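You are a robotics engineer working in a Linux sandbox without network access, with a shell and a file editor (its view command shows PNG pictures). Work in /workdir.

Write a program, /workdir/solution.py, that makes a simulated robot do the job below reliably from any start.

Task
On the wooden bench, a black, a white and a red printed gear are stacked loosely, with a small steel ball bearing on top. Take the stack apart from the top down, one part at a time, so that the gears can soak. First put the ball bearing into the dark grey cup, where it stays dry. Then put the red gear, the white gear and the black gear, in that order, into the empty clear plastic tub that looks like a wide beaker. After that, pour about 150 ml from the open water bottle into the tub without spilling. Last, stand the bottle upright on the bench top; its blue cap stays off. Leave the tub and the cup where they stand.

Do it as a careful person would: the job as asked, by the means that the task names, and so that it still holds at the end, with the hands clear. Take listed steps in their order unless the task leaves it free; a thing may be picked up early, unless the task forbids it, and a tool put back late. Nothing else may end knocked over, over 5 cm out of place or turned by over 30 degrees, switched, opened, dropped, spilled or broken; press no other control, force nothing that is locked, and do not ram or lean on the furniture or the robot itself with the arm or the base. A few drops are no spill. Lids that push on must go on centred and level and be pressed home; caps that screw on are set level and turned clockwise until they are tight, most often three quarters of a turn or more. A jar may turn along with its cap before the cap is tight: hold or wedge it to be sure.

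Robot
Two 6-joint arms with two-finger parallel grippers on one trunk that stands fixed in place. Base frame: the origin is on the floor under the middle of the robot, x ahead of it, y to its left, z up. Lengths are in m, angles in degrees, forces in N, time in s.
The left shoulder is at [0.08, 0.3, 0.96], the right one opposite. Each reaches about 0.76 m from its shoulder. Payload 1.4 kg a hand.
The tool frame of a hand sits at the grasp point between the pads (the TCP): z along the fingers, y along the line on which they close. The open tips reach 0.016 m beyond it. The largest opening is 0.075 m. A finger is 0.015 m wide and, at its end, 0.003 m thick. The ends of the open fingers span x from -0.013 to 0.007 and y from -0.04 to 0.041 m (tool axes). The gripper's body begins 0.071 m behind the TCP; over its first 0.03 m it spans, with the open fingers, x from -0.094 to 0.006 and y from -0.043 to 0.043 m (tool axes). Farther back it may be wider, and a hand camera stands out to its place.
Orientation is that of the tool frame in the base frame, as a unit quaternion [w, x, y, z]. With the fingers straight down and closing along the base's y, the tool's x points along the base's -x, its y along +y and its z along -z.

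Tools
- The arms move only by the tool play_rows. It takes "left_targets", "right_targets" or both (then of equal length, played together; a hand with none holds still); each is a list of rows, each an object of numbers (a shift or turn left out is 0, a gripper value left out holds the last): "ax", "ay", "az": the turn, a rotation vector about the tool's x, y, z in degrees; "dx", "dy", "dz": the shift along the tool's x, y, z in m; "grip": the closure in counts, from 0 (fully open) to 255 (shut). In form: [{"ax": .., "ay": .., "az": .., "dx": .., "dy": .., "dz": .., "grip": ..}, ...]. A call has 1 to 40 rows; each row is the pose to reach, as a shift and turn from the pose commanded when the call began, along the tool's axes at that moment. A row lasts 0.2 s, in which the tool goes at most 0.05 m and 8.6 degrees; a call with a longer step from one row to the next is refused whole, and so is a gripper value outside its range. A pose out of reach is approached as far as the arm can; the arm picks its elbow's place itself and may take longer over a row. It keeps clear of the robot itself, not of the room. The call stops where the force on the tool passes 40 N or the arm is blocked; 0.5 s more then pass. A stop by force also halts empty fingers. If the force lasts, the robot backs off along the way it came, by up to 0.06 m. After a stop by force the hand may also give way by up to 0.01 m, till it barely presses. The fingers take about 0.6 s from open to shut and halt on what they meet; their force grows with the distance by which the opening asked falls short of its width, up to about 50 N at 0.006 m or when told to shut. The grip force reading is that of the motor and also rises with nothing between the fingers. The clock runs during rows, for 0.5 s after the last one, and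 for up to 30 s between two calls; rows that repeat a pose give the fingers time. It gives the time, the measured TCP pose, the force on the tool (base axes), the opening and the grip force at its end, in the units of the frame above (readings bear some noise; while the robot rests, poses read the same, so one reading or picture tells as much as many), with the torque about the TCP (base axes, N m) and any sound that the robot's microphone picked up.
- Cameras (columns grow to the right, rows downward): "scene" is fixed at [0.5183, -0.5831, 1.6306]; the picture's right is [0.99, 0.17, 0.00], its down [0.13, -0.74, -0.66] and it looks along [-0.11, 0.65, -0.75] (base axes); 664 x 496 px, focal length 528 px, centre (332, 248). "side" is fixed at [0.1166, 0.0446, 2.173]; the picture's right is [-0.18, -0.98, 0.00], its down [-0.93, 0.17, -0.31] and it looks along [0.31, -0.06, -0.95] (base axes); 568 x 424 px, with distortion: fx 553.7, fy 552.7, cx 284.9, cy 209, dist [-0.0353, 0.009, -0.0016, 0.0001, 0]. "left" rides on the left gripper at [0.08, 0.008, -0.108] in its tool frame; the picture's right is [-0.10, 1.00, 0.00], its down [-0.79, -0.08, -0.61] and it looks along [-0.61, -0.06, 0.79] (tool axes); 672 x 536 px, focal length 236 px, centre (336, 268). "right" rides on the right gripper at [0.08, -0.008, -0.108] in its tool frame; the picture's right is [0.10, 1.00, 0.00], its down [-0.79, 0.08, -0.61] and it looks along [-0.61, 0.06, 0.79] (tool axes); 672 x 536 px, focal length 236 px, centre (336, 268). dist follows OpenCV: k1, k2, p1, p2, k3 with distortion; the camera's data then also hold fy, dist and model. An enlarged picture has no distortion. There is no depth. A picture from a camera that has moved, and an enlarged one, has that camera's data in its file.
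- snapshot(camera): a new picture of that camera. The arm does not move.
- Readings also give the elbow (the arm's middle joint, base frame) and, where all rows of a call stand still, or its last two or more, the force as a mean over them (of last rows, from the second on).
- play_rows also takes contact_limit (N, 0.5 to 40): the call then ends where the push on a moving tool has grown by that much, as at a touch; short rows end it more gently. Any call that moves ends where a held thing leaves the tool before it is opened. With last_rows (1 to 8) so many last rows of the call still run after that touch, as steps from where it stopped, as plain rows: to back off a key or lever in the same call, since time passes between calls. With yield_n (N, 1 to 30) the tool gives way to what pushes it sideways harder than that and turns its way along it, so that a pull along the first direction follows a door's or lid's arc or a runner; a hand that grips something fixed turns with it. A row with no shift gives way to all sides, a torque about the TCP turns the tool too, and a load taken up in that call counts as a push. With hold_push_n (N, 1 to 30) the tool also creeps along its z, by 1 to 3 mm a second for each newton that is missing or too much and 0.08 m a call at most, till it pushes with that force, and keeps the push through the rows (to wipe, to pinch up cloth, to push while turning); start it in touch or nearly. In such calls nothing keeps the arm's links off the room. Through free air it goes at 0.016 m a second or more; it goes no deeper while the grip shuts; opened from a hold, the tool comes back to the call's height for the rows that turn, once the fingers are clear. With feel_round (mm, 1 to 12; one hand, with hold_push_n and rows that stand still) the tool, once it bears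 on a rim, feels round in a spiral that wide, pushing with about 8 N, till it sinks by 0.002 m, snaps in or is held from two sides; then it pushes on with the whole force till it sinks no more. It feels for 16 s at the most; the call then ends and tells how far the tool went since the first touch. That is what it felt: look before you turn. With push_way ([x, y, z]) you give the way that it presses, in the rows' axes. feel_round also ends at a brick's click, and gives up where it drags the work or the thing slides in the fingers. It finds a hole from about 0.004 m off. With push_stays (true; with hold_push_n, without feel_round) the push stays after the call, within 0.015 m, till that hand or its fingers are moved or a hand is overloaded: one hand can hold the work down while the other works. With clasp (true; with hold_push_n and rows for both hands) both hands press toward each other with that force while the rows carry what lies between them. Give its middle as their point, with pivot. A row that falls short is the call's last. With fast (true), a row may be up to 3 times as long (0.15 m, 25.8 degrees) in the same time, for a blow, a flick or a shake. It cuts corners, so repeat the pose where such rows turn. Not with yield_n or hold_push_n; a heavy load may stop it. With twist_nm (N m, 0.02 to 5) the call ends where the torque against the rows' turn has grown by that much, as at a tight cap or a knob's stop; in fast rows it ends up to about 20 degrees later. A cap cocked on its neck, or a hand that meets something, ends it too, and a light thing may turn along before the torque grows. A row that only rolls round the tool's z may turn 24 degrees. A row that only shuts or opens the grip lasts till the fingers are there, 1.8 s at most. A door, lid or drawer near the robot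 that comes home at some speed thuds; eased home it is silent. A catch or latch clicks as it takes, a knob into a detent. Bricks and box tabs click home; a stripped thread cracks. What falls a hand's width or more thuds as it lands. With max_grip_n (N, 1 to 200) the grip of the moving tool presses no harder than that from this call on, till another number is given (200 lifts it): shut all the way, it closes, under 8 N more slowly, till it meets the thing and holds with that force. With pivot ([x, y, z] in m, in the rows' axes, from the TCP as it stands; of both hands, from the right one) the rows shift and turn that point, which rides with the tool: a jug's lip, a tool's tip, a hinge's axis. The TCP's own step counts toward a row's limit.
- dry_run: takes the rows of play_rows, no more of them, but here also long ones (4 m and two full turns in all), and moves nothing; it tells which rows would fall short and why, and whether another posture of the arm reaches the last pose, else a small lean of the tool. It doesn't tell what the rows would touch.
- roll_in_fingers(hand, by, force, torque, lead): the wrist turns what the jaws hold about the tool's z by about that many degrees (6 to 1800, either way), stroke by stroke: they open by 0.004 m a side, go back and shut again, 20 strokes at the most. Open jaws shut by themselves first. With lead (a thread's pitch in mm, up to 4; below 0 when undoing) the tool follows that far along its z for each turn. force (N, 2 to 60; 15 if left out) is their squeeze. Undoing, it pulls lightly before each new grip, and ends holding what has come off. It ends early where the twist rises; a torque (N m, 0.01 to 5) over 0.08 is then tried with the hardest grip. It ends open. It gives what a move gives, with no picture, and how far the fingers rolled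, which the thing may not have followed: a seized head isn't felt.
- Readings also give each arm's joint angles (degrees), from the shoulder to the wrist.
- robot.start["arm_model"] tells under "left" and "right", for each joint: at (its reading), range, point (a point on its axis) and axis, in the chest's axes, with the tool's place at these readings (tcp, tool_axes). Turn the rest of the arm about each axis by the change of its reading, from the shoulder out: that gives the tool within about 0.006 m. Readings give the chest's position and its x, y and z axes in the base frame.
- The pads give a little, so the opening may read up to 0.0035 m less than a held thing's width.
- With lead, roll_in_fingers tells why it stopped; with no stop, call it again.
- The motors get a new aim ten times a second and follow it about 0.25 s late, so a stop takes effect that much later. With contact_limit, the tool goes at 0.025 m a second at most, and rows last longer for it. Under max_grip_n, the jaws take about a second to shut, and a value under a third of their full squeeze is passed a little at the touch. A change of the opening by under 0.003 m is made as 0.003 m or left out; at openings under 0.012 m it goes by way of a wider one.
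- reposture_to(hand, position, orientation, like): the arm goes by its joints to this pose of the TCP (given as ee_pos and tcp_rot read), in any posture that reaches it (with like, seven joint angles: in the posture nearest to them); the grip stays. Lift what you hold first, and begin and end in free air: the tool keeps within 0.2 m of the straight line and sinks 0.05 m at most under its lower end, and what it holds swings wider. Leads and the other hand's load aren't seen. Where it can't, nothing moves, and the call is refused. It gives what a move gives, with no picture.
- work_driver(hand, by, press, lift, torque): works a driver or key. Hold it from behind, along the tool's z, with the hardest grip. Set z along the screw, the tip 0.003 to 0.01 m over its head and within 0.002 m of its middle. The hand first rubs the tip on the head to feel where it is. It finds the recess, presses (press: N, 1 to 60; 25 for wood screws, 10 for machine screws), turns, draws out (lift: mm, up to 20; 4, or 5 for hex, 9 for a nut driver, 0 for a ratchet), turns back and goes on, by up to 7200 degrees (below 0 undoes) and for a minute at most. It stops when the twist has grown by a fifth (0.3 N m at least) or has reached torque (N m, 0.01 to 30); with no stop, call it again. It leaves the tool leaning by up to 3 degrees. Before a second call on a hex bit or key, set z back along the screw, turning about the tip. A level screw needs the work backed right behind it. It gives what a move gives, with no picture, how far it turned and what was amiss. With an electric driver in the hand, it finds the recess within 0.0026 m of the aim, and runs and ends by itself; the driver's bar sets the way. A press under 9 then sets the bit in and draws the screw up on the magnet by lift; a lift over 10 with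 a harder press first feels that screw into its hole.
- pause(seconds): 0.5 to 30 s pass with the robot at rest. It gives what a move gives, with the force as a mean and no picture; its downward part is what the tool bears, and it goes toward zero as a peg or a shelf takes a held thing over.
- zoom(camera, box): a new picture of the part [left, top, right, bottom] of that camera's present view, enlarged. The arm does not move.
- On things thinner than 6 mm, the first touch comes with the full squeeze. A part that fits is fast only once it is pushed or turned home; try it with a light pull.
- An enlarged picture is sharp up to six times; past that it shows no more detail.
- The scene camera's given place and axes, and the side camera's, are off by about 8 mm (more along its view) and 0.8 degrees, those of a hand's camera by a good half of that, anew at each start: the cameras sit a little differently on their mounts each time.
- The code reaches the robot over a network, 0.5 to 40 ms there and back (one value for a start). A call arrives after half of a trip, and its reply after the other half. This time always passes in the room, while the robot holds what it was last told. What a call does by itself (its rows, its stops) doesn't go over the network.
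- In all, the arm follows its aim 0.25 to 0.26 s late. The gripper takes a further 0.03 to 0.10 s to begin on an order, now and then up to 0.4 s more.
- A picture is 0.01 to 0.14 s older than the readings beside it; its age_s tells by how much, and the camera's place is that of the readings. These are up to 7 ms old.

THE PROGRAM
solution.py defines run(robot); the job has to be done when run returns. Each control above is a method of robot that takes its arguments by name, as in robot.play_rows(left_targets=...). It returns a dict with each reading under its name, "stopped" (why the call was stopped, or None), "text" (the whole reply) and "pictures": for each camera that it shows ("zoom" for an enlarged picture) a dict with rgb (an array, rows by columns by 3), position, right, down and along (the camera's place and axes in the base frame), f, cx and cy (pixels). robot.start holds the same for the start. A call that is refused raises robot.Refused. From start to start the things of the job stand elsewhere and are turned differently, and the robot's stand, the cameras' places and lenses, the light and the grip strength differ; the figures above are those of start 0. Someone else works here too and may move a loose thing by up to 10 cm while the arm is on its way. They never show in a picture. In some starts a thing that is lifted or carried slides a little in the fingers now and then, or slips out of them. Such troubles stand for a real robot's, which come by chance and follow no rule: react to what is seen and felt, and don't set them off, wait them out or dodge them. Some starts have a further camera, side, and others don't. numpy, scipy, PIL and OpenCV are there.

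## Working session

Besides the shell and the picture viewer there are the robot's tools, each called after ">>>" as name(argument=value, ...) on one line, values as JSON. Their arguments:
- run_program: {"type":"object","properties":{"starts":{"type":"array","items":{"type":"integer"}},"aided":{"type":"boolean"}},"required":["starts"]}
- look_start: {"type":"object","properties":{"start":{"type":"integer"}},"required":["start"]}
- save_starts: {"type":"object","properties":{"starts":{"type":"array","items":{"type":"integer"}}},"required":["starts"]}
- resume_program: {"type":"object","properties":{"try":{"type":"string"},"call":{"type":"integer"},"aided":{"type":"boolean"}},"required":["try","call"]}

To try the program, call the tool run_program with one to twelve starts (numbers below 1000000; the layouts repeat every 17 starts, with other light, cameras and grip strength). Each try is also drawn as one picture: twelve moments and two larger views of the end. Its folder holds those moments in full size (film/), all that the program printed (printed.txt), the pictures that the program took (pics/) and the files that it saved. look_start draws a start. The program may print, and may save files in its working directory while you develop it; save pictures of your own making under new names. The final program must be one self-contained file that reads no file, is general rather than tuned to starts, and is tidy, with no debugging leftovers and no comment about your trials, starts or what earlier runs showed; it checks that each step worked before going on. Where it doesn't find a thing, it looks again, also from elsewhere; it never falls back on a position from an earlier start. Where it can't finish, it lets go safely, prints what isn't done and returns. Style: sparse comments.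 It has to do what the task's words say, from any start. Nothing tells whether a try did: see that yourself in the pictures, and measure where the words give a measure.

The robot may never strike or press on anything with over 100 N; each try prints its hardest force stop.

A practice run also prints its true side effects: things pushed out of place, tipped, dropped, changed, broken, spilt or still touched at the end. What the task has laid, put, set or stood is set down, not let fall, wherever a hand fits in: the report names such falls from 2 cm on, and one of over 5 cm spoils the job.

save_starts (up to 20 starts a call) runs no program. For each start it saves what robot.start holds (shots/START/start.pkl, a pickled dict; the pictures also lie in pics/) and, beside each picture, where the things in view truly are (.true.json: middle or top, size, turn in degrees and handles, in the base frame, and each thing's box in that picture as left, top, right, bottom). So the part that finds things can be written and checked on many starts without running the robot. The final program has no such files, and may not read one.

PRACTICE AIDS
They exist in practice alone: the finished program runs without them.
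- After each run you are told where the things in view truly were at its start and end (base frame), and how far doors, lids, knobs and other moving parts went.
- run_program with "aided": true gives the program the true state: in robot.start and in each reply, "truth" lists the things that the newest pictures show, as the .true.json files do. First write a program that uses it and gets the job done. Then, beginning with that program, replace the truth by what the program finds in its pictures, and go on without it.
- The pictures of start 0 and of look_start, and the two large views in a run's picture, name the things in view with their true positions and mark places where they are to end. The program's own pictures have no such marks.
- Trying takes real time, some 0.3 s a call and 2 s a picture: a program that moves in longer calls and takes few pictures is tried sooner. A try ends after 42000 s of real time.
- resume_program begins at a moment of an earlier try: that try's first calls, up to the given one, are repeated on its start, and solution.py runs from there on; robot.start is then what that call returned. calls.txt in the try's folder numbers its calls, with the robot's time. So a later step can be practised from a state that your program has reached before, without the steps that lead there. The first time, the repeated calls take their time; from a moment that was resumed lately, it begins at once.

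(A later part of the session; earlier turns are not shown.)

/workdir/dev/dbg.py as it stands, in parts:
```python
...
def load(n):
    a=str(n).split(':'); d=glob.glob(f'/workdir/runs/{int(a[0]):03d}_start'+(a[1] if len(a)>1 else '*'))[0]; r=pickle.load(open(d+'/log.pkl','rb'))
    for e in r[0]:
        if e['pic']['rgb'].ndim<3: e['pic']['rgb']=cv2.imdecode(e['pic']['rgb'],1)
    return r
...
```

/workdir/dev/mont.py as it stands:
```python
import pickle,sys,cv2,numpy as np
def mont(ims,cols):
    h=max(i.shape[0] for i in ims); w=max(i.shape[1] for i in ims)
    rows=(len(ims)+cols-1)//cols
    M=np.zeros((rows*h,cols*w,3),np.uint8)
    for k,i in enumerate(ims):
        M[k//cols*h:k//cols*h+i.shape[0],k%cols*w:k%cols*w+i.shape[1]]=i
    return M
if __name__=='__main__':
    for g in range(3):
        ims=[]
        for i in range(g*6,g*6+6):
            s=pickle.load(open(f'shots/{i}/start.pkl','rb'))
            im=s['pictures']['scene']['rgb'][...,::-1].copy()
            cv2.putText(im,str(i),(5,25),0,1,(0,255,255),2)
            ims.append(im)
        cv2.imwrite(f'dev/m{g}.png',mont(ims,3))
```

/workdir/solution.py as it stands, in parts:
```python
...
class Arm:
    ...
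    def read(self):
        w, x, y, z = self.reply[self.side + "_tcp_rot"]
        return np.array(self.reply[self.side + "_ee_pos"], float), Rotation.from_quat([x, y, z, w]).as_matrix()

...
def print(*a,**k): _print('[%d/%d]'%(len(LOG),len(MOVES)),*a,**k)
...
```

```bash
cd /workdir/dev; cat j3.py; cat hook.py drop.py nopour.py hard.py
```

```text
# ---------------------------------------------------------------- the job

ASIDE, TILT = choices(np.arange(-80, 81, 5), np.arange(20, 56, 2.5))
AHEAD = {"cup": (-0.001, 0.006, 0.011, 0.014), "tub": (0.013, 0.013, 0.013, 0.013)}
BEST_TILT = {"cup": 25, "tub": 38}


def slant_cost(part, dip):
    """The price of letting go with the part's far edge dipped by so many degrees."""
    if part == "bearing":
        return 0.0002 * np.abs(dip)
    return 0.0004 * np.abs(dip) + 0.003 * np.abs(dip - np.clip(dip, 0, 11 if part == "white" else 0))


class Job(Bench):

    def rest(self, vessel):
        """How high a vessel is filled with parts."""
        return 0.004 + sum(SIZES[name][0][1] for name, into in self.done.items() if into == vessel)

    def release_spots(self, part, vessel, R, middle):
        """The TCP's places from the vessel's foot for letting go of a part whose middle is held so, and the part's falls.

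        The fingers get deepest with the part at the far wall, which also steadies the pile.
        """
        (radius, height), rest = SIZES[part][0], self.rest(vessel)
        wall = np.interp(rest, [0.003, 0.075], INSIDE[vessel]) - radius
        ahead = np.interp(norm(R[:, :2, 2]), [0.34, 0.5, 0.64, 0.77], AHEAD[vessel])[:, None] * unit(R[..., 2] * [1, 1, 0])
        goal = self.pile.get(vessel, ahead)
        if vessel in self.pile and norm(goal) > wall - 0.007:
            goal = unit(goal) * wall
        spots = goal + (rest + height / 2) * UP - (R @ middle[..., None])[..., 0]
        fall = deepest(vessel, place(spots * [1, 1, 0], R, finger_points(2 * radius + 0.003))) - spots[:, 2]
        return spots + np.maximum(fall - 0.005, -0.008)[:, None] * UP, fall

    def rate_releases(self, arm, part, vessel, R, middle):
        spots, fall = self.release_spots(part, vessel, R, middle)
        stops = self.at[vessel] + arm.offset + np.stack([spots, spots * [1, 1, 0] + 0.135 * UP], 1)
        R = R[:, None] @ turn(1, [0, -9])
        score = self.rate_poses(arm, stops, R, opening=2 * SIZES[part][0][0] + 0.004, within=(vessel,), skip=(part,))
        return score - np.maximum(fall, -0.007) - 5 * np.maximum(fall - 0.04, 0)

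    def plan_release(self, arm, part, vessel, middle, gripped):
        """The tool axes, as they will be read, that keep the part as flat as it lay when the axes read gripped."""
        tilt = np.degrees(np.arccos(-gripped[2, 2]))
        straight = bearing_of(self.at[vessel] - shoulder(arm.side))
        tilts = np.where(np.abs(TILT - tilt) <= 1.25, tilt, TILT)
        R = turn(2, straight + ASIDE - bearing_of(gripped[:, 2])) @ gripped @ turn(1, tilt - tilts)
        score = self.rate_releases(arm, part, vessel, arm.lean @ R, middle) - slant_cost(part, tilt - tilts)
        i = np.argmax(score - 0.00004 * np.abs(ASIDE))
        if score[i] < -0.5:
            raise Trouble(f"the {arm.side} hand doesn't reach the {vessel}")
        return R[i]

    def plan_grasp(self, arm, part, vessel):
        """The tool axes for a grasp after which the part can be laid flat into the vessel."""
        R = facing(bearing_of(self.at[vessel] - shoulder(arm.side)) + ASIDE, TILT - 2.5)
        middle = ((SIZES[part][0][1] / 2 * UP - over(np.zeros(3), part, R, 0))[:, None] @ R)[:, 0]
        later = (self.rate_releases(arm, part, vessel, R, middle) - slant_cost(part, TILT[:, None] - TILT)).max(1)
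        foot = self.at[part] + arm.offset
        pile = [name for name in PARTS if name in self.at and norm((self.at[name] - self.at[part])[:2]) < 0.03]
        R = facing(bearing_of(foot - shoulder(arm.side)) + ASIDE, TILT)
        stops = np.stack([over(foot, part, R, up) for up in (0, 0.035, 0.065)], 1)
        score = later + self.rate_poses(arm, stops, R[:, None], opening=GAPE[part], within=pile)
        i = self.best(score - 0.0003 * np.abs(TILT - BEST_TILT[vessel]) - 0.00004 * np.abs(ASIDE))
        return score[i], arm, R[i]

    def close_on(self, arm, name, force, balls):
        """Grips a thing that is covered by these balls."""
        p, R = arm.pose()
        arm.grip(0, max_grip_n=force)
        self.check_hold(arm, name)
        arm.home, arm.load = (name, p, R), np.c_[(balls[:, :3] - p) @ R, balls[:, 3]]

    def check_hold(self, arm, name):
        if not -0.008 < arm.width() - 2 * SIZES[name][0][0] < 0.002:
            raise Slipped(f"the fingers don't hold the {name}")

    def take(self, arm, part, R):
        """Grips a part and lifts it. Gives its middle in the tool's axes, and these axes as they were read."""
        radius, height = SIZES[part][0]
        arm.grip(GAPE[part])
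        self.travel(arm, over(self.at[part] + arm.offset, part, R, 0.065), R)
        for up, reach in ((0.035, 0.05), (0.014, 0.012), (0, 0.008), (0, 0.006)):
            try:
                if up > 0 or part != "bearing" or R[2, 2] < -0.85:
                    foot = self.sight(arm, part, reach, depth=max(0.012, 0.7 * reach), lean=3.0 if reach > 0.02 else 2.0,
                                      trust=(0.6, 0.6) if part == "bearing" else (0.5, 0))
            except Lost:
                if up > 0:
                    raise
            arm.way_out = GAPE[part], over(foot, part, R, 0.065), R
            miss = arm.settle(over(foot, part, R, up), R, 0.001 if up < 0.02 else 0.003, tries=10 if reach < 0.007 else 3)
        if miss > 0.0035:
            raise Trouble(f"the {arm.side} hand doesn't come to rest at the {part}")
        self.close_on(arm, part, 20, np.r_[foot + height / 2 * UP, radius + 0.003][None])
        _, p, gripped = arm.home
        arm.slide(p + 0.025 * UP, gripped, 0.5)
        arm.slide(arm.way_out[1], gripped, 0.5)
        self.check_hold(arm, part)
        arm.way_out = None
        return (foot + height / 2 * UP - p) @ gripped, arm.lean.T @ gripped

    def see_held(self, arm, part, middle, gripped):
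        """The held part's middle as the hand's camera sees it now."""
        (p, R), half = arm.pose(), SIZES[part][0][1] / 2
        view, axes = arm.look(p + R @ middle, 0.045), arm.read()[1] @ gripped.T
        foot, axes, fit = locate(view, SHAPES[part], p + R @ middle - half * axes[:, 2], axes, 0.006, 0.002, 2.0)
        return (foot + half * axes[:, 2] - p) @ R if fit > 0.3 else middle

    def see_pile(self, arm, vessel, foot):
        """Looks for the topmost gear in a vessel. Gives how far it lies from where it was thought to, if it is seen."""
        inside = [name for name in PARTS[:3] if self.done.get(name) == vessel]
        if not inside:
            return None
        guess = foot + (self.rest(vessel) - SIZES[inside[0]][0][1]) * UP
        view = arm.look(guess + 0.01 * UP, 0.055)
        fit, found = on_level(view, SHAPES[inside[0]], guess, 0.018, 0.004, 2.0)
        if fit < 0.22:
            return None
        off, ahead = (found - foot - self.pile[vessel]) * [1, 1, 0], unit((found - view.eye) * [1, 1, 0])
        if abs(off @ ahead) < 0.001 + 0.004 * len(inside):
            off -= (off @ ahead) * ahead
        self.pile[vessel] = self.pile[vessel] + off
        return norm(off)

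    def stop_over(self, arm, part, vessel, axes, middle, foot, height):
        """The pose at this height over a vessel from which a part goes down clear of the rim."""
        R = arm.lean @ axes
        spot = self.release_spots(part, vessel, R[None], middle)[0][0]
        inward, leaned = np.interp(height - spot[2], [0.01, 0.025], [0.75, 0.5]), R @ turn(1, -np.arange(13))
        p = foot + (inward * (spot + R @ middle) - leaned @ middle) * [1, 1, 0] + height * UP
        i = np.argmax(np.minimum(arm.joints(p, leaned)[1], 8))
        return p[i], leaned[i]

    def come_over(self, arm, part, vessel, middle, gripped):
        """Carries a part to just above its vessel, which is sought anew if it isn't there."""
        for _ in range(5):
            axes = self.plan_release(arm, part, vessel, middle, gripped)
            self.travel(arm, *self.stop_over(arm, part, vessel, axes, middle, self.at[vessel] + arm.offset, 0.135), 0.7)
            try:
                foot = self.sight(arm, vessel, 0.04, lean=3.0)
                arm.settle(*self.stop_over(arm, part, vessel, axes, middle, foot, 0.12), 0.0015)
                foot = self.sight(arm, vessel, 0.012)
                if (self.see_pile(arm, vessel, foot) or 0) < 0.008:
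                    return foot, axes
            except Moved:
                continue
            except Lost:
                arm.offset = arm.offset * UP
                self.find(vessel, arms=[arm])
        raise Trouble(f"the {arm.side} hand doesn't get over the {vessel}")

    def put(self, arm, part, vessel, middle, gripped):
        """Lays a part into a vessel and draws the hand out. Gives the vessel's foot."""
        foot, axes = self.come_over(arm, part, vessel, middle, gripped)
        middle, R = self.see_held(arm, part, middle, gripped), arm.lean @ axes
        spot = self.release_spots(part, vessel, R[None], middle)[0][0]
        arm.way_out = 2 * SIZES[part][0][0] + 0.002, *self.stop_over(arm, part, vessel, axes, middle, foot, 0.135)
        arm.settle(*self.stop_over(arm, part, vessel, axes, middle, foot, spot[2] + 0.026), 0.0015, tries=1)
        arm.settle(*self.stop_over(arm, part, vessel, axes, middle, foot, spot[2] + 0.011), 0.001, 0.3, tries=7)
        arm.slide(foot + spot, R, 0.15, gain=0)
        self.check_hold(arm, part)
        self.let_go(arm, 2 * SIZES[part][0][0])
        self.pile[vessel] = (spot + R @ middle) * [1, 1, 0]
        self.draw_back(arm)
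        return foot

    def let_go(self, arm, width):
        """Opens the fingers inside a vessel, higher up where its rim is in their way, and leaves them free of it."""
        for _ in range(6):
            reached = arm.grip(width + 0.005)
            if reached > width + 0.004:
                arm.home, arm.load = None, arm.load[:0]
                arm.grip(reached - 0.0032)
                return
            arm.grip(0, max_grip_n=200)
            p, R = arm.pose()
            arm.slide(p - 0.004 * R[:, 2], R, 0.3, gain=0)
        raise Trouble("the fingers have no room to open")

    def move_part(self, part, vessel):
        """Moves a part into a vessel and makes sure that it is there."""
        if part in self.done:
            return
        self.survey()
        score, arm, R = max((self.plan_grasp(arm, part, vessel) for arm in self.arms), key=lambda plan: plan[0])
        if score < -0.5:
            raise Trouble(f"no arm can take the {part} to the {vessel}")
        held = self.take(arm, part, R)
        home, searchers = self.at.pop(part), []
        try:
            foot = self.put(arm, part, vessel, *held)
            self.done[part] = vessel
            sure = part == "bearing" or self.see_pile(arm, vessel, foot) is not None
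        except Trouble as trouble:
            p, R = arm.pose()
            off = norm((p + R @ held[0] - self.at[vessel] - arm.offset)[:2])
            if off > 0.08 or (arm.home and arm.grip(0) > 0.01):
                self.at[part] = home
                raise
            print(trouble)
            self.done[part], sure = vessel, part == "bearing" and off < 0.02
            searchers = [arm, self.other(arm)]
            self.pile.setdefault(vessel, np.zeros(3))
        self.recover()
        if not sure and self.astray(part, vessel, searchers):
            del self.done[part]
            raise Trouble(f"the {part} isn't in the {vessel}")

    def plan_bottle(self, arm):
        foot = self.at["bottle"] + arm.offset
        straight = bearing_of(foot - shoulder(arm.side))
        heading, tilt = choices(straight + np.arange(-70, 71, 5), [62, 65, 68, 71, 74])
        R = facing(heading, tilt)
        stops = np.stack([beside(foot, R, back) for back in (0.09, 0.045, 0)] + [beside(foot + 0.11 * UP, R, 0)], 1)
        score = self.rate_poses(arm, stops, R[:, None], opening=OPEN, skip=("bottle",))
        score -= 0.0005 * np.abs(tilt - 68) + 0.00005 * np.abs(heading - straight)
        i = self.best(score)
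        R = facing(0, tilt[i])
        return score[i] + self.plan_pour(arm, (beside(0, R, 0), R))[0], arm, facing(heading[i], tilt[i])

    def take_bottle(self, arm, R):
        """Grips the bottle and lifts it. Gives the tool's pose in the bottle's axes."""
        arm.grip(OPEN)
        self.travel(arm, beside(self.at["bottle"] + arm.offset, R, 0.09) + 0.02 * UP, R)
        for back, reach, trust in ((0.07, 0.04, 0.7), (0.05, 0.012, 0.5), (0.03, 0.01, 0), (0, 0.008, 0)):
            foot = self.sight(arm, "bottle", reach, lean=3.0 if reach > 0.02 else 1.5, trust=(trust, trust), least=0.14)
            arm.way_out = OPEN, beside(foot, R, 0.09), R
            arm.settle(beside(foot, R, back), R, 0.0015 if back < 0.06 else 0.004)
        self.close_on(arm, "bottle", 40, BOTTLE_BALLS + np.r_[foot, 0])
        _, p, R = arm.home
        for up in (0.04, 0.04, 0.11):
            arm.slide(p + up * UP, R, 0.4)
            self.check_hold(arm, "bottle")
        arm.way_out = None
        axes = turn(2, -bearing_of(R[:, 2]))
        return axes @ (p - foot), axes @ R

    def set_down(self, arm):
        """Sets what the hand holds down where it came from, and lets go."""
        name, p, R = arm.home
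        here = arm.pose()[0]
        top = max(here[2], p[2] + 0.11)
        for stop in (np.r_[here[:2], top], np.r_[p[:2], top])[2 * (norm((here - p)[:2]) < 0.02):]:
            arm.slide(stop, R if stop[0] == p[0] else None, 0.5)
        arm.settle(p + 0.015 * UP, R, 0.003, tries=2)
        if name == "bottle":
            arm.way_out = OPEN, p + beside(0, R, 0.09) - beside(0, R, 0), R
            for depth in (0.012, 0.02, 0.028):
                arm.slide(p - depth * UP, R, 0.3)
                if arm.pose()[0][2] > p[2] - depth + 0.006:
                    break
        else:
            arm.way_out = GAPE[name], p + 0.065 * UP, R
            arm.settle(p, R, tries=2)
        arm.home, arm.load = None, arm.load[:0]

    def gap(self):
        """The bearing at which there is most room between the gears and the tub's wall."""
        return bearing_of(-self.pile["tub"])

    def plan_pour(self, arm, hold):
        """The bearing of the pour and the hand's turn about the bottle."""
        s = 1 if arm.side == "right" else -1
        way, spin = choices(s * np.arange(30, 151, 10), s * np.arange(-60, 21, 5))
        tub = self.at["tub"] + arm.offset
        p, R = pour_path(tub, self.gap(), way, spin, hold, [0, 20, 40, 55, 70, 80, 90, 102])
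        bottle = place(p, R, (np.r_[BOTTLE_BALLS[:, :3], [1.1 * NECK]] - hold[0]) @ hold[1])
        room = gap_to_posts(bottle[..., :-1, :], BOTTLE_BALLS[:, 3], self.posts(arm, ("bottle", "tub"))).min(-1)
        margin = arm.joints(p, R)[1].min(-1)
        score = self.rate_poses(arm, p, R, opening=0.063, skip=("bottle", "tub")) + 3 * np.minimum(room - 0.02, 0)
        score += 0.001 * np.minimum(margin, 12) - (bottle[:, -2, -1, 2] - tub[2] - 0.1)
        score -= 0.0001 * np.abs(way - 90 * s) + 0.0002 * np.abs(spin)
        i = np.argmax(score)
        return score[i], way[i], spin[i]

    def water(self):
        """Takes the bottle, pours what is still wanted and stands the bottle down again."""
        if self.poured > ENOUGH:
            return
        self.survey()
        score, arm, R = max(map(self.plan_bottle, self.arms), key=lambda plan: plan[0])
        if score < -0.5:
            raise Trouble("no arm can take the bottle")
        hold = self.take_bottle(arm, R)
        home, watcher = self.at.pop("bottle"), self.other(arm)
        try:
            pour = self.line_up(arm, watcher, hold)
            try:
                pour.aim()
                pour.fill()
            finally:
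                self.poured = pour.poured
                pour.tip_to(0, 0.5)
        finally:
            self.at["bottle"] = home
        self.recover()

    def line_up(self, arm, watcher, hold):
        """Carries the bottle to the tub and brings the other hand's camera to watch."""
        for _ in range(4):
            score, *plan = self.plan_pour(arm, hold)
            if score < -0.5:
                break
            pour = Pour(arm, watcher, self.at["tub"] + arm.offset, self.gap(), *plan, hold, self.poured)
            arm.slide(*(pose[0] for pose in pour.poses([0])), 0.5)
            self.watch(watcher, self.at["tub"] + 0.04 * UP, 42, pour.way + 180, pour.rate_views)
            pour.seen = watcher.measure(SHAPES["tub"], self.at["tub"] + watcher.offset, 0.045, 0.025, 3.5, (1, 1), 0.12)
            if pour.seen is not None:
                self.see_pile(watcher, "tub", pour.seen)
                pour.gap = self.gap()
                return pour
            self.park(watcher)
            self.find("tub", arms=[watcher])
            self.park(watcher)
        raise Trouble("the bottle can't be lined up with the tub")

    def check_bottle(self):
        self.recover()
        self.find("bottle")

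    def prepare(self):
        for arm in self.arms:
            arm.slide(arm.pose()[0] + [-0.04, 0, 0.06], pace=0.5)
            self.park(arm)
            arm.find_fingers()

    def recover(self):
        """Sets down what is still held and parks both hands."""
        for arm in sorted(self.arms, key=lambda arm: bool(arm.home)):
            if arm.home and arm.grip(0) > 0.01:
                self.set_down(arm)
            arm.home, arm.load = None, arm.load[:0]
            self.park(arm)

    def attempt(self, step, *arguments):
        """Runs a step; after trouble the hands let go safely and it begins anew."""
        for self.setbacks in range(7):
            try:
                if self.setbacks:
                    self.recover()
                if self.setbacks < 6:
                    step(*arguments)
                    return True
            except (Trouble, self.robot.Refused) as trouble:
                print(trouble)
        return False


def run(robot):
    job = Job(robot)
    steps = [("get the hands ready", job.prepare),
             ("put the bearing into the cup", job.move_part, "bearing", "cup"),
             *((f"put the {gear} gear into the tub", job.move_part, gear, "tub") for gear in ("red", "white", "black")),
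             ("pour the water", job.water), ("stand the bottle upright", job.check_bottle)]
    for i, (_, *step) in enumerate(steps):
        if not job.attempt(*step):
            print("Not done: " + "; ".join(words for words, *_ in steps[i:]))
            return
    print(f"Done, with about {job.poured:.0f} ml poured.")


# ---- dev hook
import pickle, traceback, sys, time
np.set_printoptions(precision=1, suppress=True, linewidth=200)
NAMES={'bearing':'ball bearing','red':'red printed gear','white':'white printed gear','black':'black printed gear','cup':'grey bead cup','tub':'clear soak tub','bottle':'distilled water bottle','cap':'lid'}
LOG=[];MOVES=[];TRUE={};TAG=[''];LAST=[None];NOTE=[];STATE={}
def slim(r): return {k:v for k,v in r.items() if k not in('pictures','truth')}
def true_foot(n):
    t=TRUE[NAMES[n]]; return np.r_[t['centre'][:2],t['foot_top_z'][0]]
def where():
    f=sys._getframe(2); out=[]; name=''
    while f:
        if f.f_code.co_name in('find','survey','take','come_over','put','take_bottle','set_down','line_up','aim','fill','park','find_fingers','recover','hunt','see_pile','see_held','dev_release','astray','dev_false','gauge'): out.append(f.f_code.co_name)
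        name=name or (f.f_code.co_name not in('run','_run') and (f.f_locals.get('name') or f.f_locals.get('part'))) or ''
        f=f.f_back
    return (out[0] if out else '')+' '+(name if isinstance(name,str) else '')
def flush():
    v=LAST[0]; LAST[0]=None
    if v is not None: e=LOG[-1]; e['pic']=dict(e['pic'],position=v.eye,right=v.axes[0],down=v.axes[1],along=v.axes[2])
class Spy:
    def __init__(s,r):
        s.r=r; s.start=r.start; s.Refused=r.Refused; s.last=r.start; s.note(r.start)
    def note(s,r):
        for t in r.get('truth') or []: TRUE[t['name']]=t
    def __getattr__(s,name):
        f=getattr(s.r,name)
        def call(**kw):
            r=f(**kw); s.note(r)
            if name in('zoom','snapshot'):
                pic=r['pictures']['zoom' if name=='zoom' else kw['camera']]
                flush(); pic=dict(pic); w=where(); pic['rgb']=cv2.imencode('.png',pic['rgb'])[1] if w.startswith(('fill','gauge')) else cv2.imencode('.jpg',pic['rgb'],[cv2.IMWRITE_JPEG_QUALITY,98,cv2.IMWRITE_JPEG_SAMPLING_FACTOR,cv2.IMWRITE_JPEG_SAMPLING_FACTOR_444])[1]
                LOG.append(dict(tag=w,wall=time.time(),cam=kw['camera'],pic=pic,T=dict(TRUE),read=slim(s.last),clock=r.get('clock'),call=len(MOVES)+len(LOG)))
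            else:
                s.last=r; MOVES.append((name,kw,slim(r),where()))
            return r
        return call
_zoom_on=zoom_on
def zoom_on(*a):
    v=_zoom_on(*a); LOG[-1]['view']=(v.eye,v.axes); LAST[0]=v; return v
_locate=locate
def locate(view,shape,foot,*a,**k):
    r=_locate(view,shape,foot,*a,**k); n=[k for k,v in SHAPES.items() if v is shape][0]
    LOG[-1].setdefault('fits',[]).append((n,foot,*r)); return r
_look=Pour.look
def look(self):
    r=_look(self); STATE.setdefault('fill',[]).append((len(LOG)-1,self.tip,self.poured,r.fit)); STATE['pour']=dict(seen=self.seen,gap=self.gap,way=self.way); return r
Pour.look=look
_gauge=Pour.gauge
def gauge(self,dry):
    r=_gauge(self,dry); print('gauge: dry fit %.2f top %.1f est %.0f read %.0f'%(dry.fit,self.tip+10,self.poured,r)); return r
Pour.gauge=gauge
_print=print
def print(*a,**k): _print('[%d/%d]'%(len(LOG),len(MOVES)),*a,**k)
_run=run
def run(robot):
    t0=time.process_time()
    try: _run(Spy(robot))
    except Exception: print(traceback.format_exc()[-1500:])
    finally:
        flush()
        pickle.dump((LOG,MOVES,STATE),open('log.pkl','wb')); print('cpu %.0f clock %.0f'%(time.process_time()-t0,MOVES[-1][2]['clock']))

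# ---- staged troubles
import os
PLAN=[None]
_init=Job.__init__
def init(self,robot):
    _init(self,robot); STATE['job']=None; PLAN.append(self)
    rng=np.random.default_rng(int(robot.start['pictures']['scene']['rgb'].astype(np.int64).sum()))
    PLAN[0]=[PARTS[rng.integers(4)],('take','take2','come_over','come_over','put')[rng.integers(5)],rng.uniform(.3,.9)]
    print('stage',PLAN[0])
Job.__init__=init
_play=Arm.play
def play(self,rows,**o):
    if PLAN[0] and self.home and self.home[0]==PLAN[0][0] and 'dx' in rows[0]:
        f=sys._getframe(); names=[]
        while f: names.append(f.f_code.co_name); f=f.f_back
        phase=[n for n in names if n in('take','come_over','put')][:1]
        if phase==['take'] and PLAN[0][1]=='take2': PLAN[0][1]='take'
        elif phase==[PLAN[0][1]]:
            k=max(1,int(len(rows)*PLAN[0][2])); _play(self,rows[:k],**o); PLAN[0]=None
            _play(self,[{'grip':max(0,int(255*(1-(self.width()+.006)/OPEN)))}]); _play(self,[{'grip':255}]); print('dropped at',self.pose()[0]*1000)
            return 'the held thing left the tool'
    return _play(self,rows,**o)
Arm.play=play

def fill(self):
    self.tip_to(68, 0.5, 0.25); print('dry fit %.2f'%self.look().fit)
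Pour.fill=fill

_close=Job.close_on
def close_on(self,arm,name,force,balls):
    _close(self,arm,name,200 if name=='bottle' else force,balls)
    if name=='bottle': print('bottle grip',arm.reply[arm.side+'_grasp_force'],arm.width())
Job.close_on=close_on
```

```bash
cd /workdir/dev; cat lm.py mv.py dbg.py; ls ../runs | tail -30; cat ../runs/028_start210/printed.txt; ls ../runs/028_start210 ../runs/028_start210/film
```

```text
# lm.py run[:start] -> list; lm.py run cols scale idx... -> a.png (fits drawn with +)
import sys
exec(open('/workdir/solution.py').read().split('# ---- dev hook')[0].split('Job.water=')[0]); exec(open('/workdir/dev/dbg.py').read())
np.set_printoptions(precision=0,suppress=True,linewidth=200)
L=load(sys.argv[1])[0]
if len(sys.argv) in(2,4):
    a,b=map(int,sys.argv[2:]) if len(sys.argv)==4 else (0,999); last=None
    for i,e in list(enumerate(L))[a:b]:
        k=e['cam'][0]+':'+e['tag']
        if k!=last: print('|',i,k,end=' ')
        last=k; print(*['%.0f'%(100*f[4])+('(%.0f)'%(1000*norm(f[2]-f[1])) if norm(f[2]-f[1])>.006 else '') for f in e.get('fits',[])] or '-',end=' ')
    sys.exit()
cols,sc=int(sys.argv[2]),float(sys.argv[3]); ims=[]
for a in sys.argv[4:]:
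    i=int(a.strip('+')); im=L[i]['pic']['rgb'][...,::-1].copy()
    if '+' in a:
        for n,g,f,A,s in L[i].get('fits',[]): draw(View(L[i]['pic']),SHAPES[n],f,A,im)
    if L[i]['cam']!='scene' and L[i]['pic']['down'][2]>0: im=im[::-1,::-1].copy()
    if sc!=1: im=cv2.resize(im,None,fx=sc,fy=sc,interpolation=cv2.INTER_AREA)
    cv2.putText(im,f"{i} {L[i]['cam']} {L[i]['tag']}",(3,14),0,0.5,(0,255,255),1); ims.append(im)
cv2.imwrite('/workdir/dev/a.png',mont(ims,cols))
import sys,pickle,glob,numpy as np
exec(open('/workdir/dev/k.py').read()); exec(open('/workdir/dev/dbg.py').read())
np.set_printoptions(precision=3,suppress=True,linewidth=220)
L,M=load(sys.argv[1])[:2]; a,b=(int(sys.argv[2]),int(sys.argv[3])) if len(sys.argv)>2 else (0,999)
for i,(name,kw,r,tag) in enumerate(M):
    if not a<=i<b: continue
    h='left' if 'left_targets' in kw else 'right'; rows=kw.get(h+'_targets',[])
    t=r['text'].split('\n')[0][:230] if len(sys.argv)>4 else ''
    print(i,tag,h[0],len(rows),'t%.0f'%r['clock'],np.array(r[h+'_ee_pos']),np.array(r[h+'_joint angles']).round(0),np.array(r[h+'_ft_force']).round(0),r[h+'_gripper_width'],r['stopped'] or '',t)
import sys,glob,pickle,time,json
sys.path.insert(0,'/workdir/dev')
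from mont import mont
def load(n):
    a=str(n).split(':'); d=glob.glob(f'/workdir/runs/{int(a[0]):03d}_start'+(a[1] if len(a)>1 else '*'))[0]; r=pickle.load(open(d+'/log.pkl','rb'))
    for e in r[0]:
        if e['pic']['rgb'].ndim<3: e['pic']['rgb']=cv2.imdecode(e['pic']['rgb'],1)
    return r
def draw(view,shape,foot,axes,im=None,col=(0,255,0)):
    if im is None: im=view.rgb[...,::-1].copy()
    to=(view.eye-foot)@axes; eye=np.array([norm(to[:2]),0,to[2]]); R=axes@turn(2,bearing_of(to))
    for pts,*_ in shape.build(eye):
        for u,v in view.pixel(place(foot,R,pts)): cv2.circle(im,(int((u-.5)*16),int((v-.5)*16)),14,col,-1,cv2.LINE_AA,4)
    return im
def leanof(axes): return np.degrees([-axes[1,2],axes[0,2]])
def truefoot(e,n):
    t=e['T'][n]; return np.r_[t['centre'][:2],t['foot_top_z'][0]]
def dims(v,build,mid,foot,axes,p0,sp=.001,widths=(.002,.001,.0005,.00025),n=150):
    def sc(X,w): return np.array([Shape(lambda e:build(e,*r[5:]),mid,0,0).rate(v,(foot+mid*axes[:,2]+r[:3])[None],(axes@turn(0,r[3])@turn(1,r[4]))[None],w)[0] for r in X])
    y,s=climb(sc,np.r_[np.zeros(5),p0],[.001]*3+[.4,.4]+[sp]*len(p0),widths,n,7)
    A=axes@turn(0,y[3])@turn(1,y[4]); return foot+mid*axes[:,2]+y[:3]-mid*A[:,2],A,y[5:],s
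def side(v,foot,axes,r0,r1,z0,z1,s,step=.01):
    to=(v.eye-foot)@axes; R=axes@turn(2,bearing_of(to))
    r,z=np.meshgrid(np.arange(r0,r1,1/s),np.arange(z1,z0,-1/s))
    c=np.abs(r)/norm(to[:2]); P=np.stack([np.abs(r)*c,r*np.sqrt(1-c*c),z],-1)@R.T+foot
    uv=(v.pixel(P)-.5).astype(np.float32); im=cv2.remap(v.rgb[...,::-1],uv,None,cv2.INTER_CUBIC); ov=im.copy()
    for t in np.arange(-.2,.2,step):
        x=int(round((t-r0)*s));y=int(round((z1-t)*s)); cv2.line(ov,(x,0),(x,3000),(0,255,0));cv2.line(ov,(0,y),(3000,y),(0,255,0))
    im=cv2.addWeighted(im,.8,ov,.2,0)
    for t in np.arange(-.2,.2,step):
        x=int(round((t-r0)*s));y=int(round((z1-t)*s)); cv2.putText(im,'%d'%round(t*1000),(x+1,10),0,.35,(0,255,255)); cv2.putText(im,'%d'%round(t*1000),(1,y-1),0,.35,(0,255,255))
    return im
def show(ims,cols,f='/workdir/dev/a.png',sc=1):
    M=mont(ims,cols)
    if sc!=1: M=cv2.resize(M,None,fx=sc,fy=sc,interpolation=cv2.INTER_AREA)
    cv2.imwrite(f,M)
024_start74
024_start80
024_start82
025_start101
025_start68
025_start72
025_start82
025_start86
025_start98
026_start101
026_start72
026_start86
026_start98
027_start200
027_start201
027_start202
027_start203
027_start204
027_start205
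027_start206
027_start207
027_start208
028_start209
028_start210
028_start211
028_start212
028_start213
028_start214
028_start215
028_start216
[0/0] stage ['bearing', 'come_over', 0.6096958449560199]
[15/17] dropped at [ 513.8  226.8 1049.9]
[15/18] the left arm was stopped: the held thing left the tool
[147/122] bottle grip 51.6 0.06
[153/132] dry fit 0.42
[154/143] Done, with about 0 ml poured.
[154/143] cpu 38 clock 393
../runs/028_start210:
calls.txt
film
film.png
log.pkl
pics
printed.txt
solution.py

../runs/028_start210/film:
00_0s.png
01_25s.png
02_46s.png
03_67s.png
04_89s.png
05_118s.png
06_142s.png
07_184s.png
08_217s.png
09_276s.png
10_330s.png
11_393s.png
```

```bash
cd /workdir/dev; python3 lm.py 28:210 0 110 | cut -c1-170
```

```text
| 0 l:find_fingers  - | 1 r:find_fingers  - | 2 s:hunt cup - | 3 s:find cup 42(31) | 4 s:hunt tub - | 5 s:find tub 40(47) | 6 s:hunt bottle - | 7 s:find bottle 43(46) | 8
```

```bash
cd /workdir/dev; python3 lm.py 28:210 0 80 | fold -w 200; python3 mv.py 28:210 10 30
```

```text
| 0 l:find_fingers  - | 1 r:find_fingers  - | 2 s:hunt cup - | 3 s:find cup 42(31) | 4 s:hunt tub - | 5 s:find tub 40(47) | 6 s:hunt bottle - | 7 s:find bottle 43(46) | 8 s:hunt red - | 9 s:find red 3
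1(38) | 10 s:find bearing 52(21) | 11 l:take bearing 51(31) 48 49 49 | 15 s:hunt bearing - | 16 s:astray bearing 9(19) | 17 s:hunt bearing - | 18 s:astray bearing 9(20) | 19 s:hunt bearing - | 20 s:as
tray bearing 16(12) | 21 s:hunt bearing - | 22 s:astray bearing 10(15) | 23 s:hunt bearing - | 24 s:astray bearing 8(26) | 25 s:hunt bearing - | 26 s:astray bearing 4(6) | 27 s:hunt bearing - | 28 s:a
stray bearing 15(27) | 29 s:hunt bearing - | 30 s:astray bearing 15(28) | 31 s:hunt bearing - | 32 s:astray bearing 15(9) | 33 l:hunt bearing - | 34 l:astray bearing 13(18) | 35 l:hunt bearing - | 36 
l:astray bearing 8(16) | 37 l:hunt bearing - | 38 l:astray bearing 13(84) | 39 l:hunt bearing - | 40 l:astray bearing 13(17) | 41 l:hunt bearing - | 42 l:astray bearing 8(11) | 43 l:hunt bearing - | 4
4 l:astray bearing 3(20) | 45 l:hunt bearing - | 46 l:astray bearing 13 | 47 l:hunt bearing - | 48 l:astray bearing 8(11) | 49 l:hunt bearing - | 50 l:astray bearing 13(24) | 51 l:hunt bearing - | 52 
l:astray bearing 13(45) | 53 l:hunt bearing - | 54 l:astray bearing 13(38) | 55 l:hunt bearing - - | 57 l:astray bearing 14(28) | 58 l:hunt bearing - | 59 l:astray bearing 10(54) | 60 l:hunt bearing -
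 | 61 l:astray bearing 2(11) | 62 l:hunt bearing - | 63 l:astray bearing 13(46) | 64 l:hunt bearing - | 65 l:astray bearing 13(45) | 66 l:hunt bearing - | 67 l:astray bearing 12(113) | 68 r:hunt beari
ng - | 69 r:astray bearing 12(32) | 70 r:hunt bearing - | 71 r:astray bearing 12(29) | 72 r:hunt bearing - | 73 r:astray bearing 9(106) | 74 r:hunt bearing - | 75 r:astray bearing 12(35) | 76 r:hunt b
earing - | 77 r:astray bearing 4 | 78 r:hunt bearing - | 79 r:astray bearing 10(108) 10 take bearing l 11 t30 [0.54  0.074 0.916] [25. 44.  0. 60. 48. 87. -3.] [-5.  2. -1.] 0.0345  
11 take bearing l 1 t32 [0.541 0.073 0.917] [25. 44.  0. 60. 48. 87. -3.] [ 7. -3.  2.] 0.021  
12 take bearing l 3 t34 [0.54  0.075 0.937] [24. 45.  0. 54. 54. 87. -3.] [-2.  0. -1.] 0.021  
13 take bearing l 4 t35 [0.532 0.078 0.985] [24. 43.  0. 46. 62. 87. -3.] [-6.  2. -4.] 0.021  
14 come_over bearing l 10 t38 [0.514 0.228 1.05 ] [ 9. 28.  0. 55. 68. 88. -6.] [ 6. -2.  3.] 0.021  
15 come_over bearing l 1 t39 [0.514 0.227 1.05 ] [ 9. 28.  0. 55. 68. 88. -6.] [ 1. -1.  0.] 0.027  
16 come_over bearing l 1 t41 [0.514 0.227 1.05 ] [ 9. 28.  0. 55. 68. 88. -6.] [ 0. -0.  0.] 0.0  
17  bearing l 1 t42 [0.514 0.227 1.05 ] [ 9. 28.  0. 55. 68. 88. -6.] [-0. -1. -0.] 0.0  
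18 recover bearing l 1 t43 [0.514 0.227 1.05 ] [ 9. 28.  0. 55. 68. 88. -6.] [ 0. -0.  0.] 0.0  
19 park bearing l 14 t46 [0.279 0.402 1.002] [-26. -16.   0. 113.  63.  85. -15.] [2. 0. 3.] 0.0  
20 astray bearing l 8 t54 [0.27  0.298 1.127] [ -3. -29.   0.  96.  74.  84.  -8.] [-0.  2. -3.] 0.0  
21 astray bearing l 4 t61 [0.261 0.241 1.119] [ 30. -30.   0. 100.  74. 115.  30.] [ 1. -0.  2.] 0.0  
22 park bearing l 9 t68 [0.277 0.401 0.997] [-26. -14.   0. 113.  64.  85. -14.] [ 0. -1.  3.] 0.0  
23 astray bearing r 26 t73 [0.34  0.085 1.113] [54. 36.  0. 28. 80. 91.  0.] [-3. -6. -6.] 0.075  
24 astray bearing r 10 t79 [ 0.456 -0.022  1.068] [ 23.  29.   0.  58.  63.  43. -51.] [-3.  1. -4.] 0.075  
25 park bearing r 23 t89 [ 0.282 -0.401  1.004] [-26. -15.   0. 112.  63.  84. -15.] [ 2. -1.  1.] 0.075  
26 take red r 1 t90 [ 0.281 -0.402  1.004] [-26. -15.   0. 112.  63.  84. -15.] [ 1. -0.  1.] 0.068  
27 take red r 24 t96 [0.518 0.035 0.966] [36. 46.  0. 48. 50. 90. -0.] [-8. -7. -4.] 0.068  
28 take red r 13 t99 [0.529 0.065 0.943] [38. 55.  0. 38. 50. 90.  2.] [-5. -4. -2.] 0.068  
29 take red r 11 t102 [0.535 0.064 0.919] [37. 55.  0. 42. 45. 90.  2.] [ 0. -0. -1.] 0.068  
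```

```bash
cd /workdir/dev; python3 lm.py 28:210 4 0.6 15 16+ 17 19 20+ 21 23 27 33 35 39 41
```

```text
(no output)
```

View /workdir/dev/a.png

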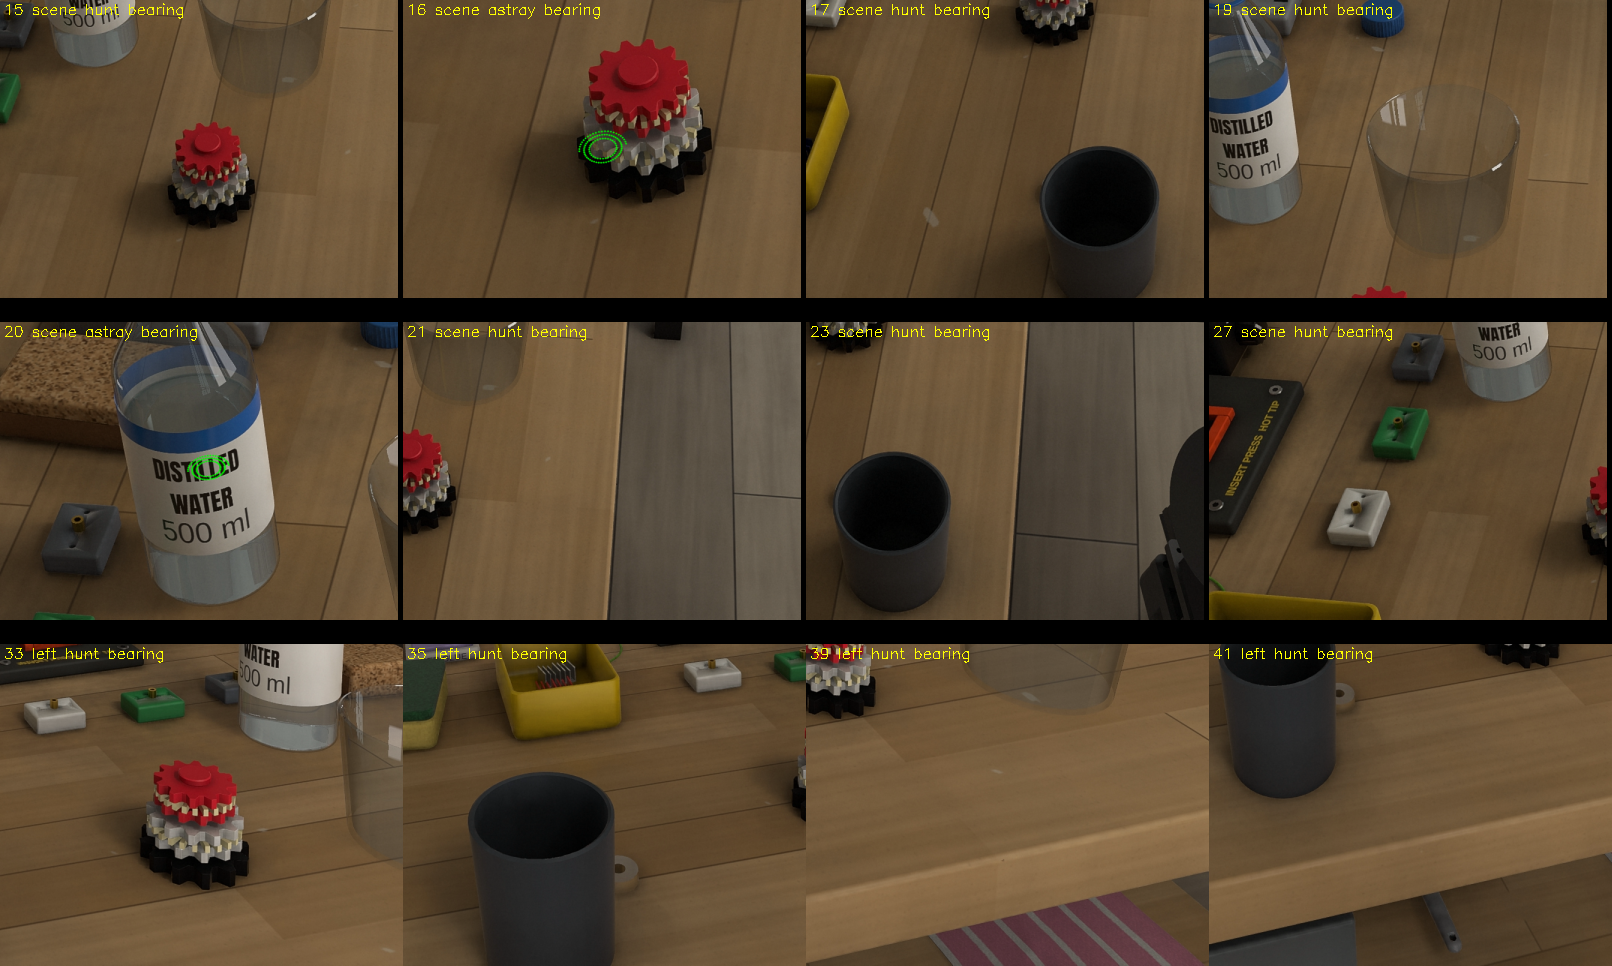

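```bash
cd /workdir/dev; cat ../runs/028_start213/printed.txt; python3 lm.py 28:213 0 400 | fold -w 200 | head -30; python3 - <<'E'
import sys
exec(open('/workdir/solution.py').read().split('# ---- dev hook')[0]); exec(open('/workdir/dev/dbg.py').read())
L,M,S=load('28:213')
for i,e in enumerate(L):
    for f in e.get('fits',[]):
        if f[0]=='bottle': print(i,e['tag'],e['clock'],(f[1]*1000).round(),round(f[4],2))
E
```

```text
[0/0] stage ['white', 'put', 0.4440986700047764]
[42/70] dropped at [533.2 -96.3 929.8]
[42/71] the right arm was stopped: the held thing left the tool
[48/75] the white isn't in the tub
[56/76] no way for the left arm
[64/76] no way for the left arm
[72/76] no way for the left arm
[80/76] no way for the left arm
[88/76] no way for the left arm
[88/76] Not done: put the white gear into the tub; put the black gear into the tub; pour the water; stand the bottle upright
[88/76] cpu 16 clock 186
| 0 l:find_fingers  - | 1 r:find_fingers  - | 2 s:hunt cup - | 3 s:find cup 38(21) | 4 s:hunt tub - | 5 s:find tub 47(36) | 6 s:hunt bottle - | 7 s:find bottle 42(32) | 8 s:hunt red - | 9 s:find red 3
2(31) | 10 s:find bearing 55(8) | 11 l:take bearing 53(20) 49 47 47 | 15 l:come_over cup 40 39 | 17 l:see_held bearing 46 | 18 s:find cup 35(20) | 19 s:find tub 45(28) | 20 s:find bottle 41(34) | 21 s
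:find red 37(16) | 22 r:take red 45(25) 46 49 49 | 26 r:come_over tub 43(8) 41 | 28 r:see_held red 48 | 29 r:see_pile red 31(18) | 30 s:find cup 35(20) | 31 s:find tub 41(36) | 32 s:find bottle 41(33)
 | 33 s:find white 45 | 34 r:take white 55(9) 56 58 57 | 38 r:come_over tub 41 38 | 40 r:see_pile white 32(10) | 41 r:see_held white 42 | 42 s:hunt white - | 43 s:astray white 21(21) 21 15(36) | 46 r:
hunt white - | 47 r:astray white 32(77) | 48 s:find cup 34(20) | 49 s:find tub 38(32) | 50 s:find bottle 41(33) | 51 s:find white 21(24) | 52 s:hunt white - | 53 s:find white 21(21) 21(26) 15(36) | 56
 s:find cup 35(20) | 57 s:find tub 38(31) | 58 s:find bottle 41(33) | 59 s:find white 22(11) | 60 s:hunt white - | 61 s:find white 21(18) 16(25) 21(21) | 64 s:find cup 34(19) | 65 s:find tub 38(27) | 
66 s:find bottle 41(33) | 67 s:find white 22(32) | 68 s:hunt white - | 69 s:find white 20(19) 21(28) 16(9) | 72 s:find cup 34(20) | 73 s:find tub 38(29) | 74 s:find bottle 41(33) | 75 s:find white 21(
11) | 76 s:hunt white - | 77 s:find white 21(24) 20(18) 16(7) | 80 s:find cup 34(21) | 81 s:find tub 39(33) | 82 s:find bottle 41(33) | 83 s:find white 22(11) | 84 s:hunt white - | 85 s:find white 22(
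7) 21(20) 16(39) 7 find bottle None [ 416. -284.  850.] 0.42
20 find bottle None [ 414. -286.  850.] 0.41
32 find bottle None [ 414. -286.  850.] 0.41
50 find bottle None [ 414. -286.  850.] 0.41
58 find bottle None [ 414. -286.  850.] 0.41
66 find bottle None [ 414. -287.  850.] 0.41
74 find bottle None [ 414. -286.  850.] 0.41
82 find bottle None [ 414. -287.  850.] 0.41
```

```bash
cd /workdir/dev; python3 lm.py 28:213 4 0.6 7 20 32 50 82 42 46 47+; cp a.png b.png; python3 mv.py 28:213 0 8;  python3 mv.py 28:213 68 80; cat ../runs/028_start213/calls.txt | tail -5
```

```text
0   l 7 t2 [0.265 0.3   0.943] [ -0.  -4.   0. 117.  67.  90.  -0.] [ 1. -0. -3.] 0.0749  
1 park  l 6 t4 [0.28  0.4   1.001] [-25. -16.   0. 113.  63.  85. -14.] [2. 0. 0.] 0.0749  
2   r 7 t6 [ 0.463 -0.302  0.93 ] [-0. 40.  0. 61. 78. 90.  0.] [ 8. -1.  2.] 0.0749  
3 park  r 11 t8 [ 0.275 -0.397  1.002] [-25. -16.   0. 113.  64.  85. -15.] [4. 1. 3.] 0.0749  
4 take bearing l 1 t13 [0.28  0.4   1.002] [-25. -16.   0. 113.  63.  85. -14.] [-1. -0. -1.] 0.0343  
5 take bearing l 21 t17 [0.468 0.014 0.981] [35. 42.  0. 48. 66. 90. -0.] [-8.  5. -4.] 0.0343  
6 take bearing l 12 t21 [0.486 0.019 0.957] [34. 43.  0. 52. 60. 90. -2.] [-5.  3. -1.] 0.0343  
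7 take bearing l 11 t24 [0.49  0.018 0.935] [34. 43.  0. 57. 55. 91. -2.] [ 1. -1.  0.] 0.0343  
68 put white r 1 t164 [ 0.533 -0.096  0.929] [22. 34.  0. 75. 38. 87.  2.] [5. 2. 2.] 0.0567  
69 put white r 1 t168 [ 0.533 -0.096  0.93 ] [22. 34.  0. 75. 37. 86.  1.] [5. 2. 2.] 0.0  
70  white r 1 t168 [ 0.533 -0.096  0.93 ] [22. 34.  0. 75. 37. 86.  1.] [4. 2. 1.] 0.0  
71 recover white r 1 t169 [ 0.533 -0.096  0.93 ] [22. 34.  0. 75. 37. 86.  1.] [4. 2. 1.] 0.0  
72 park white r 6 t171 [ 0.53  -0.097  0.997] [22. 34.  0. 60. 53. 87.  2.] [-6. -4. -4.] 0.0  
73 park white r 23 t176 [ 0.282 -0.402  1.   ] [-26. -14.   0. 112.  64.  84. -15.] [-0.  0.  2.] 0.0  
74 astray white r 17 t181 [ 0.453 -0.12   1.077] [25. 26.  0. 51. 76. 92.  2.] [-1. -1. -2.] 0.0  
75 park  r 18 t186 [ 0.282 -0.402  1.002] [-26. -15.   0. 112.  63.  84. -15.] [ 3. -0.  2.] 0.0  
160 191.0 s zoom
161 191.1 s zoom
162 191.4 s zoom
163 191.6 s zoom
164 191.7 s zoom
```

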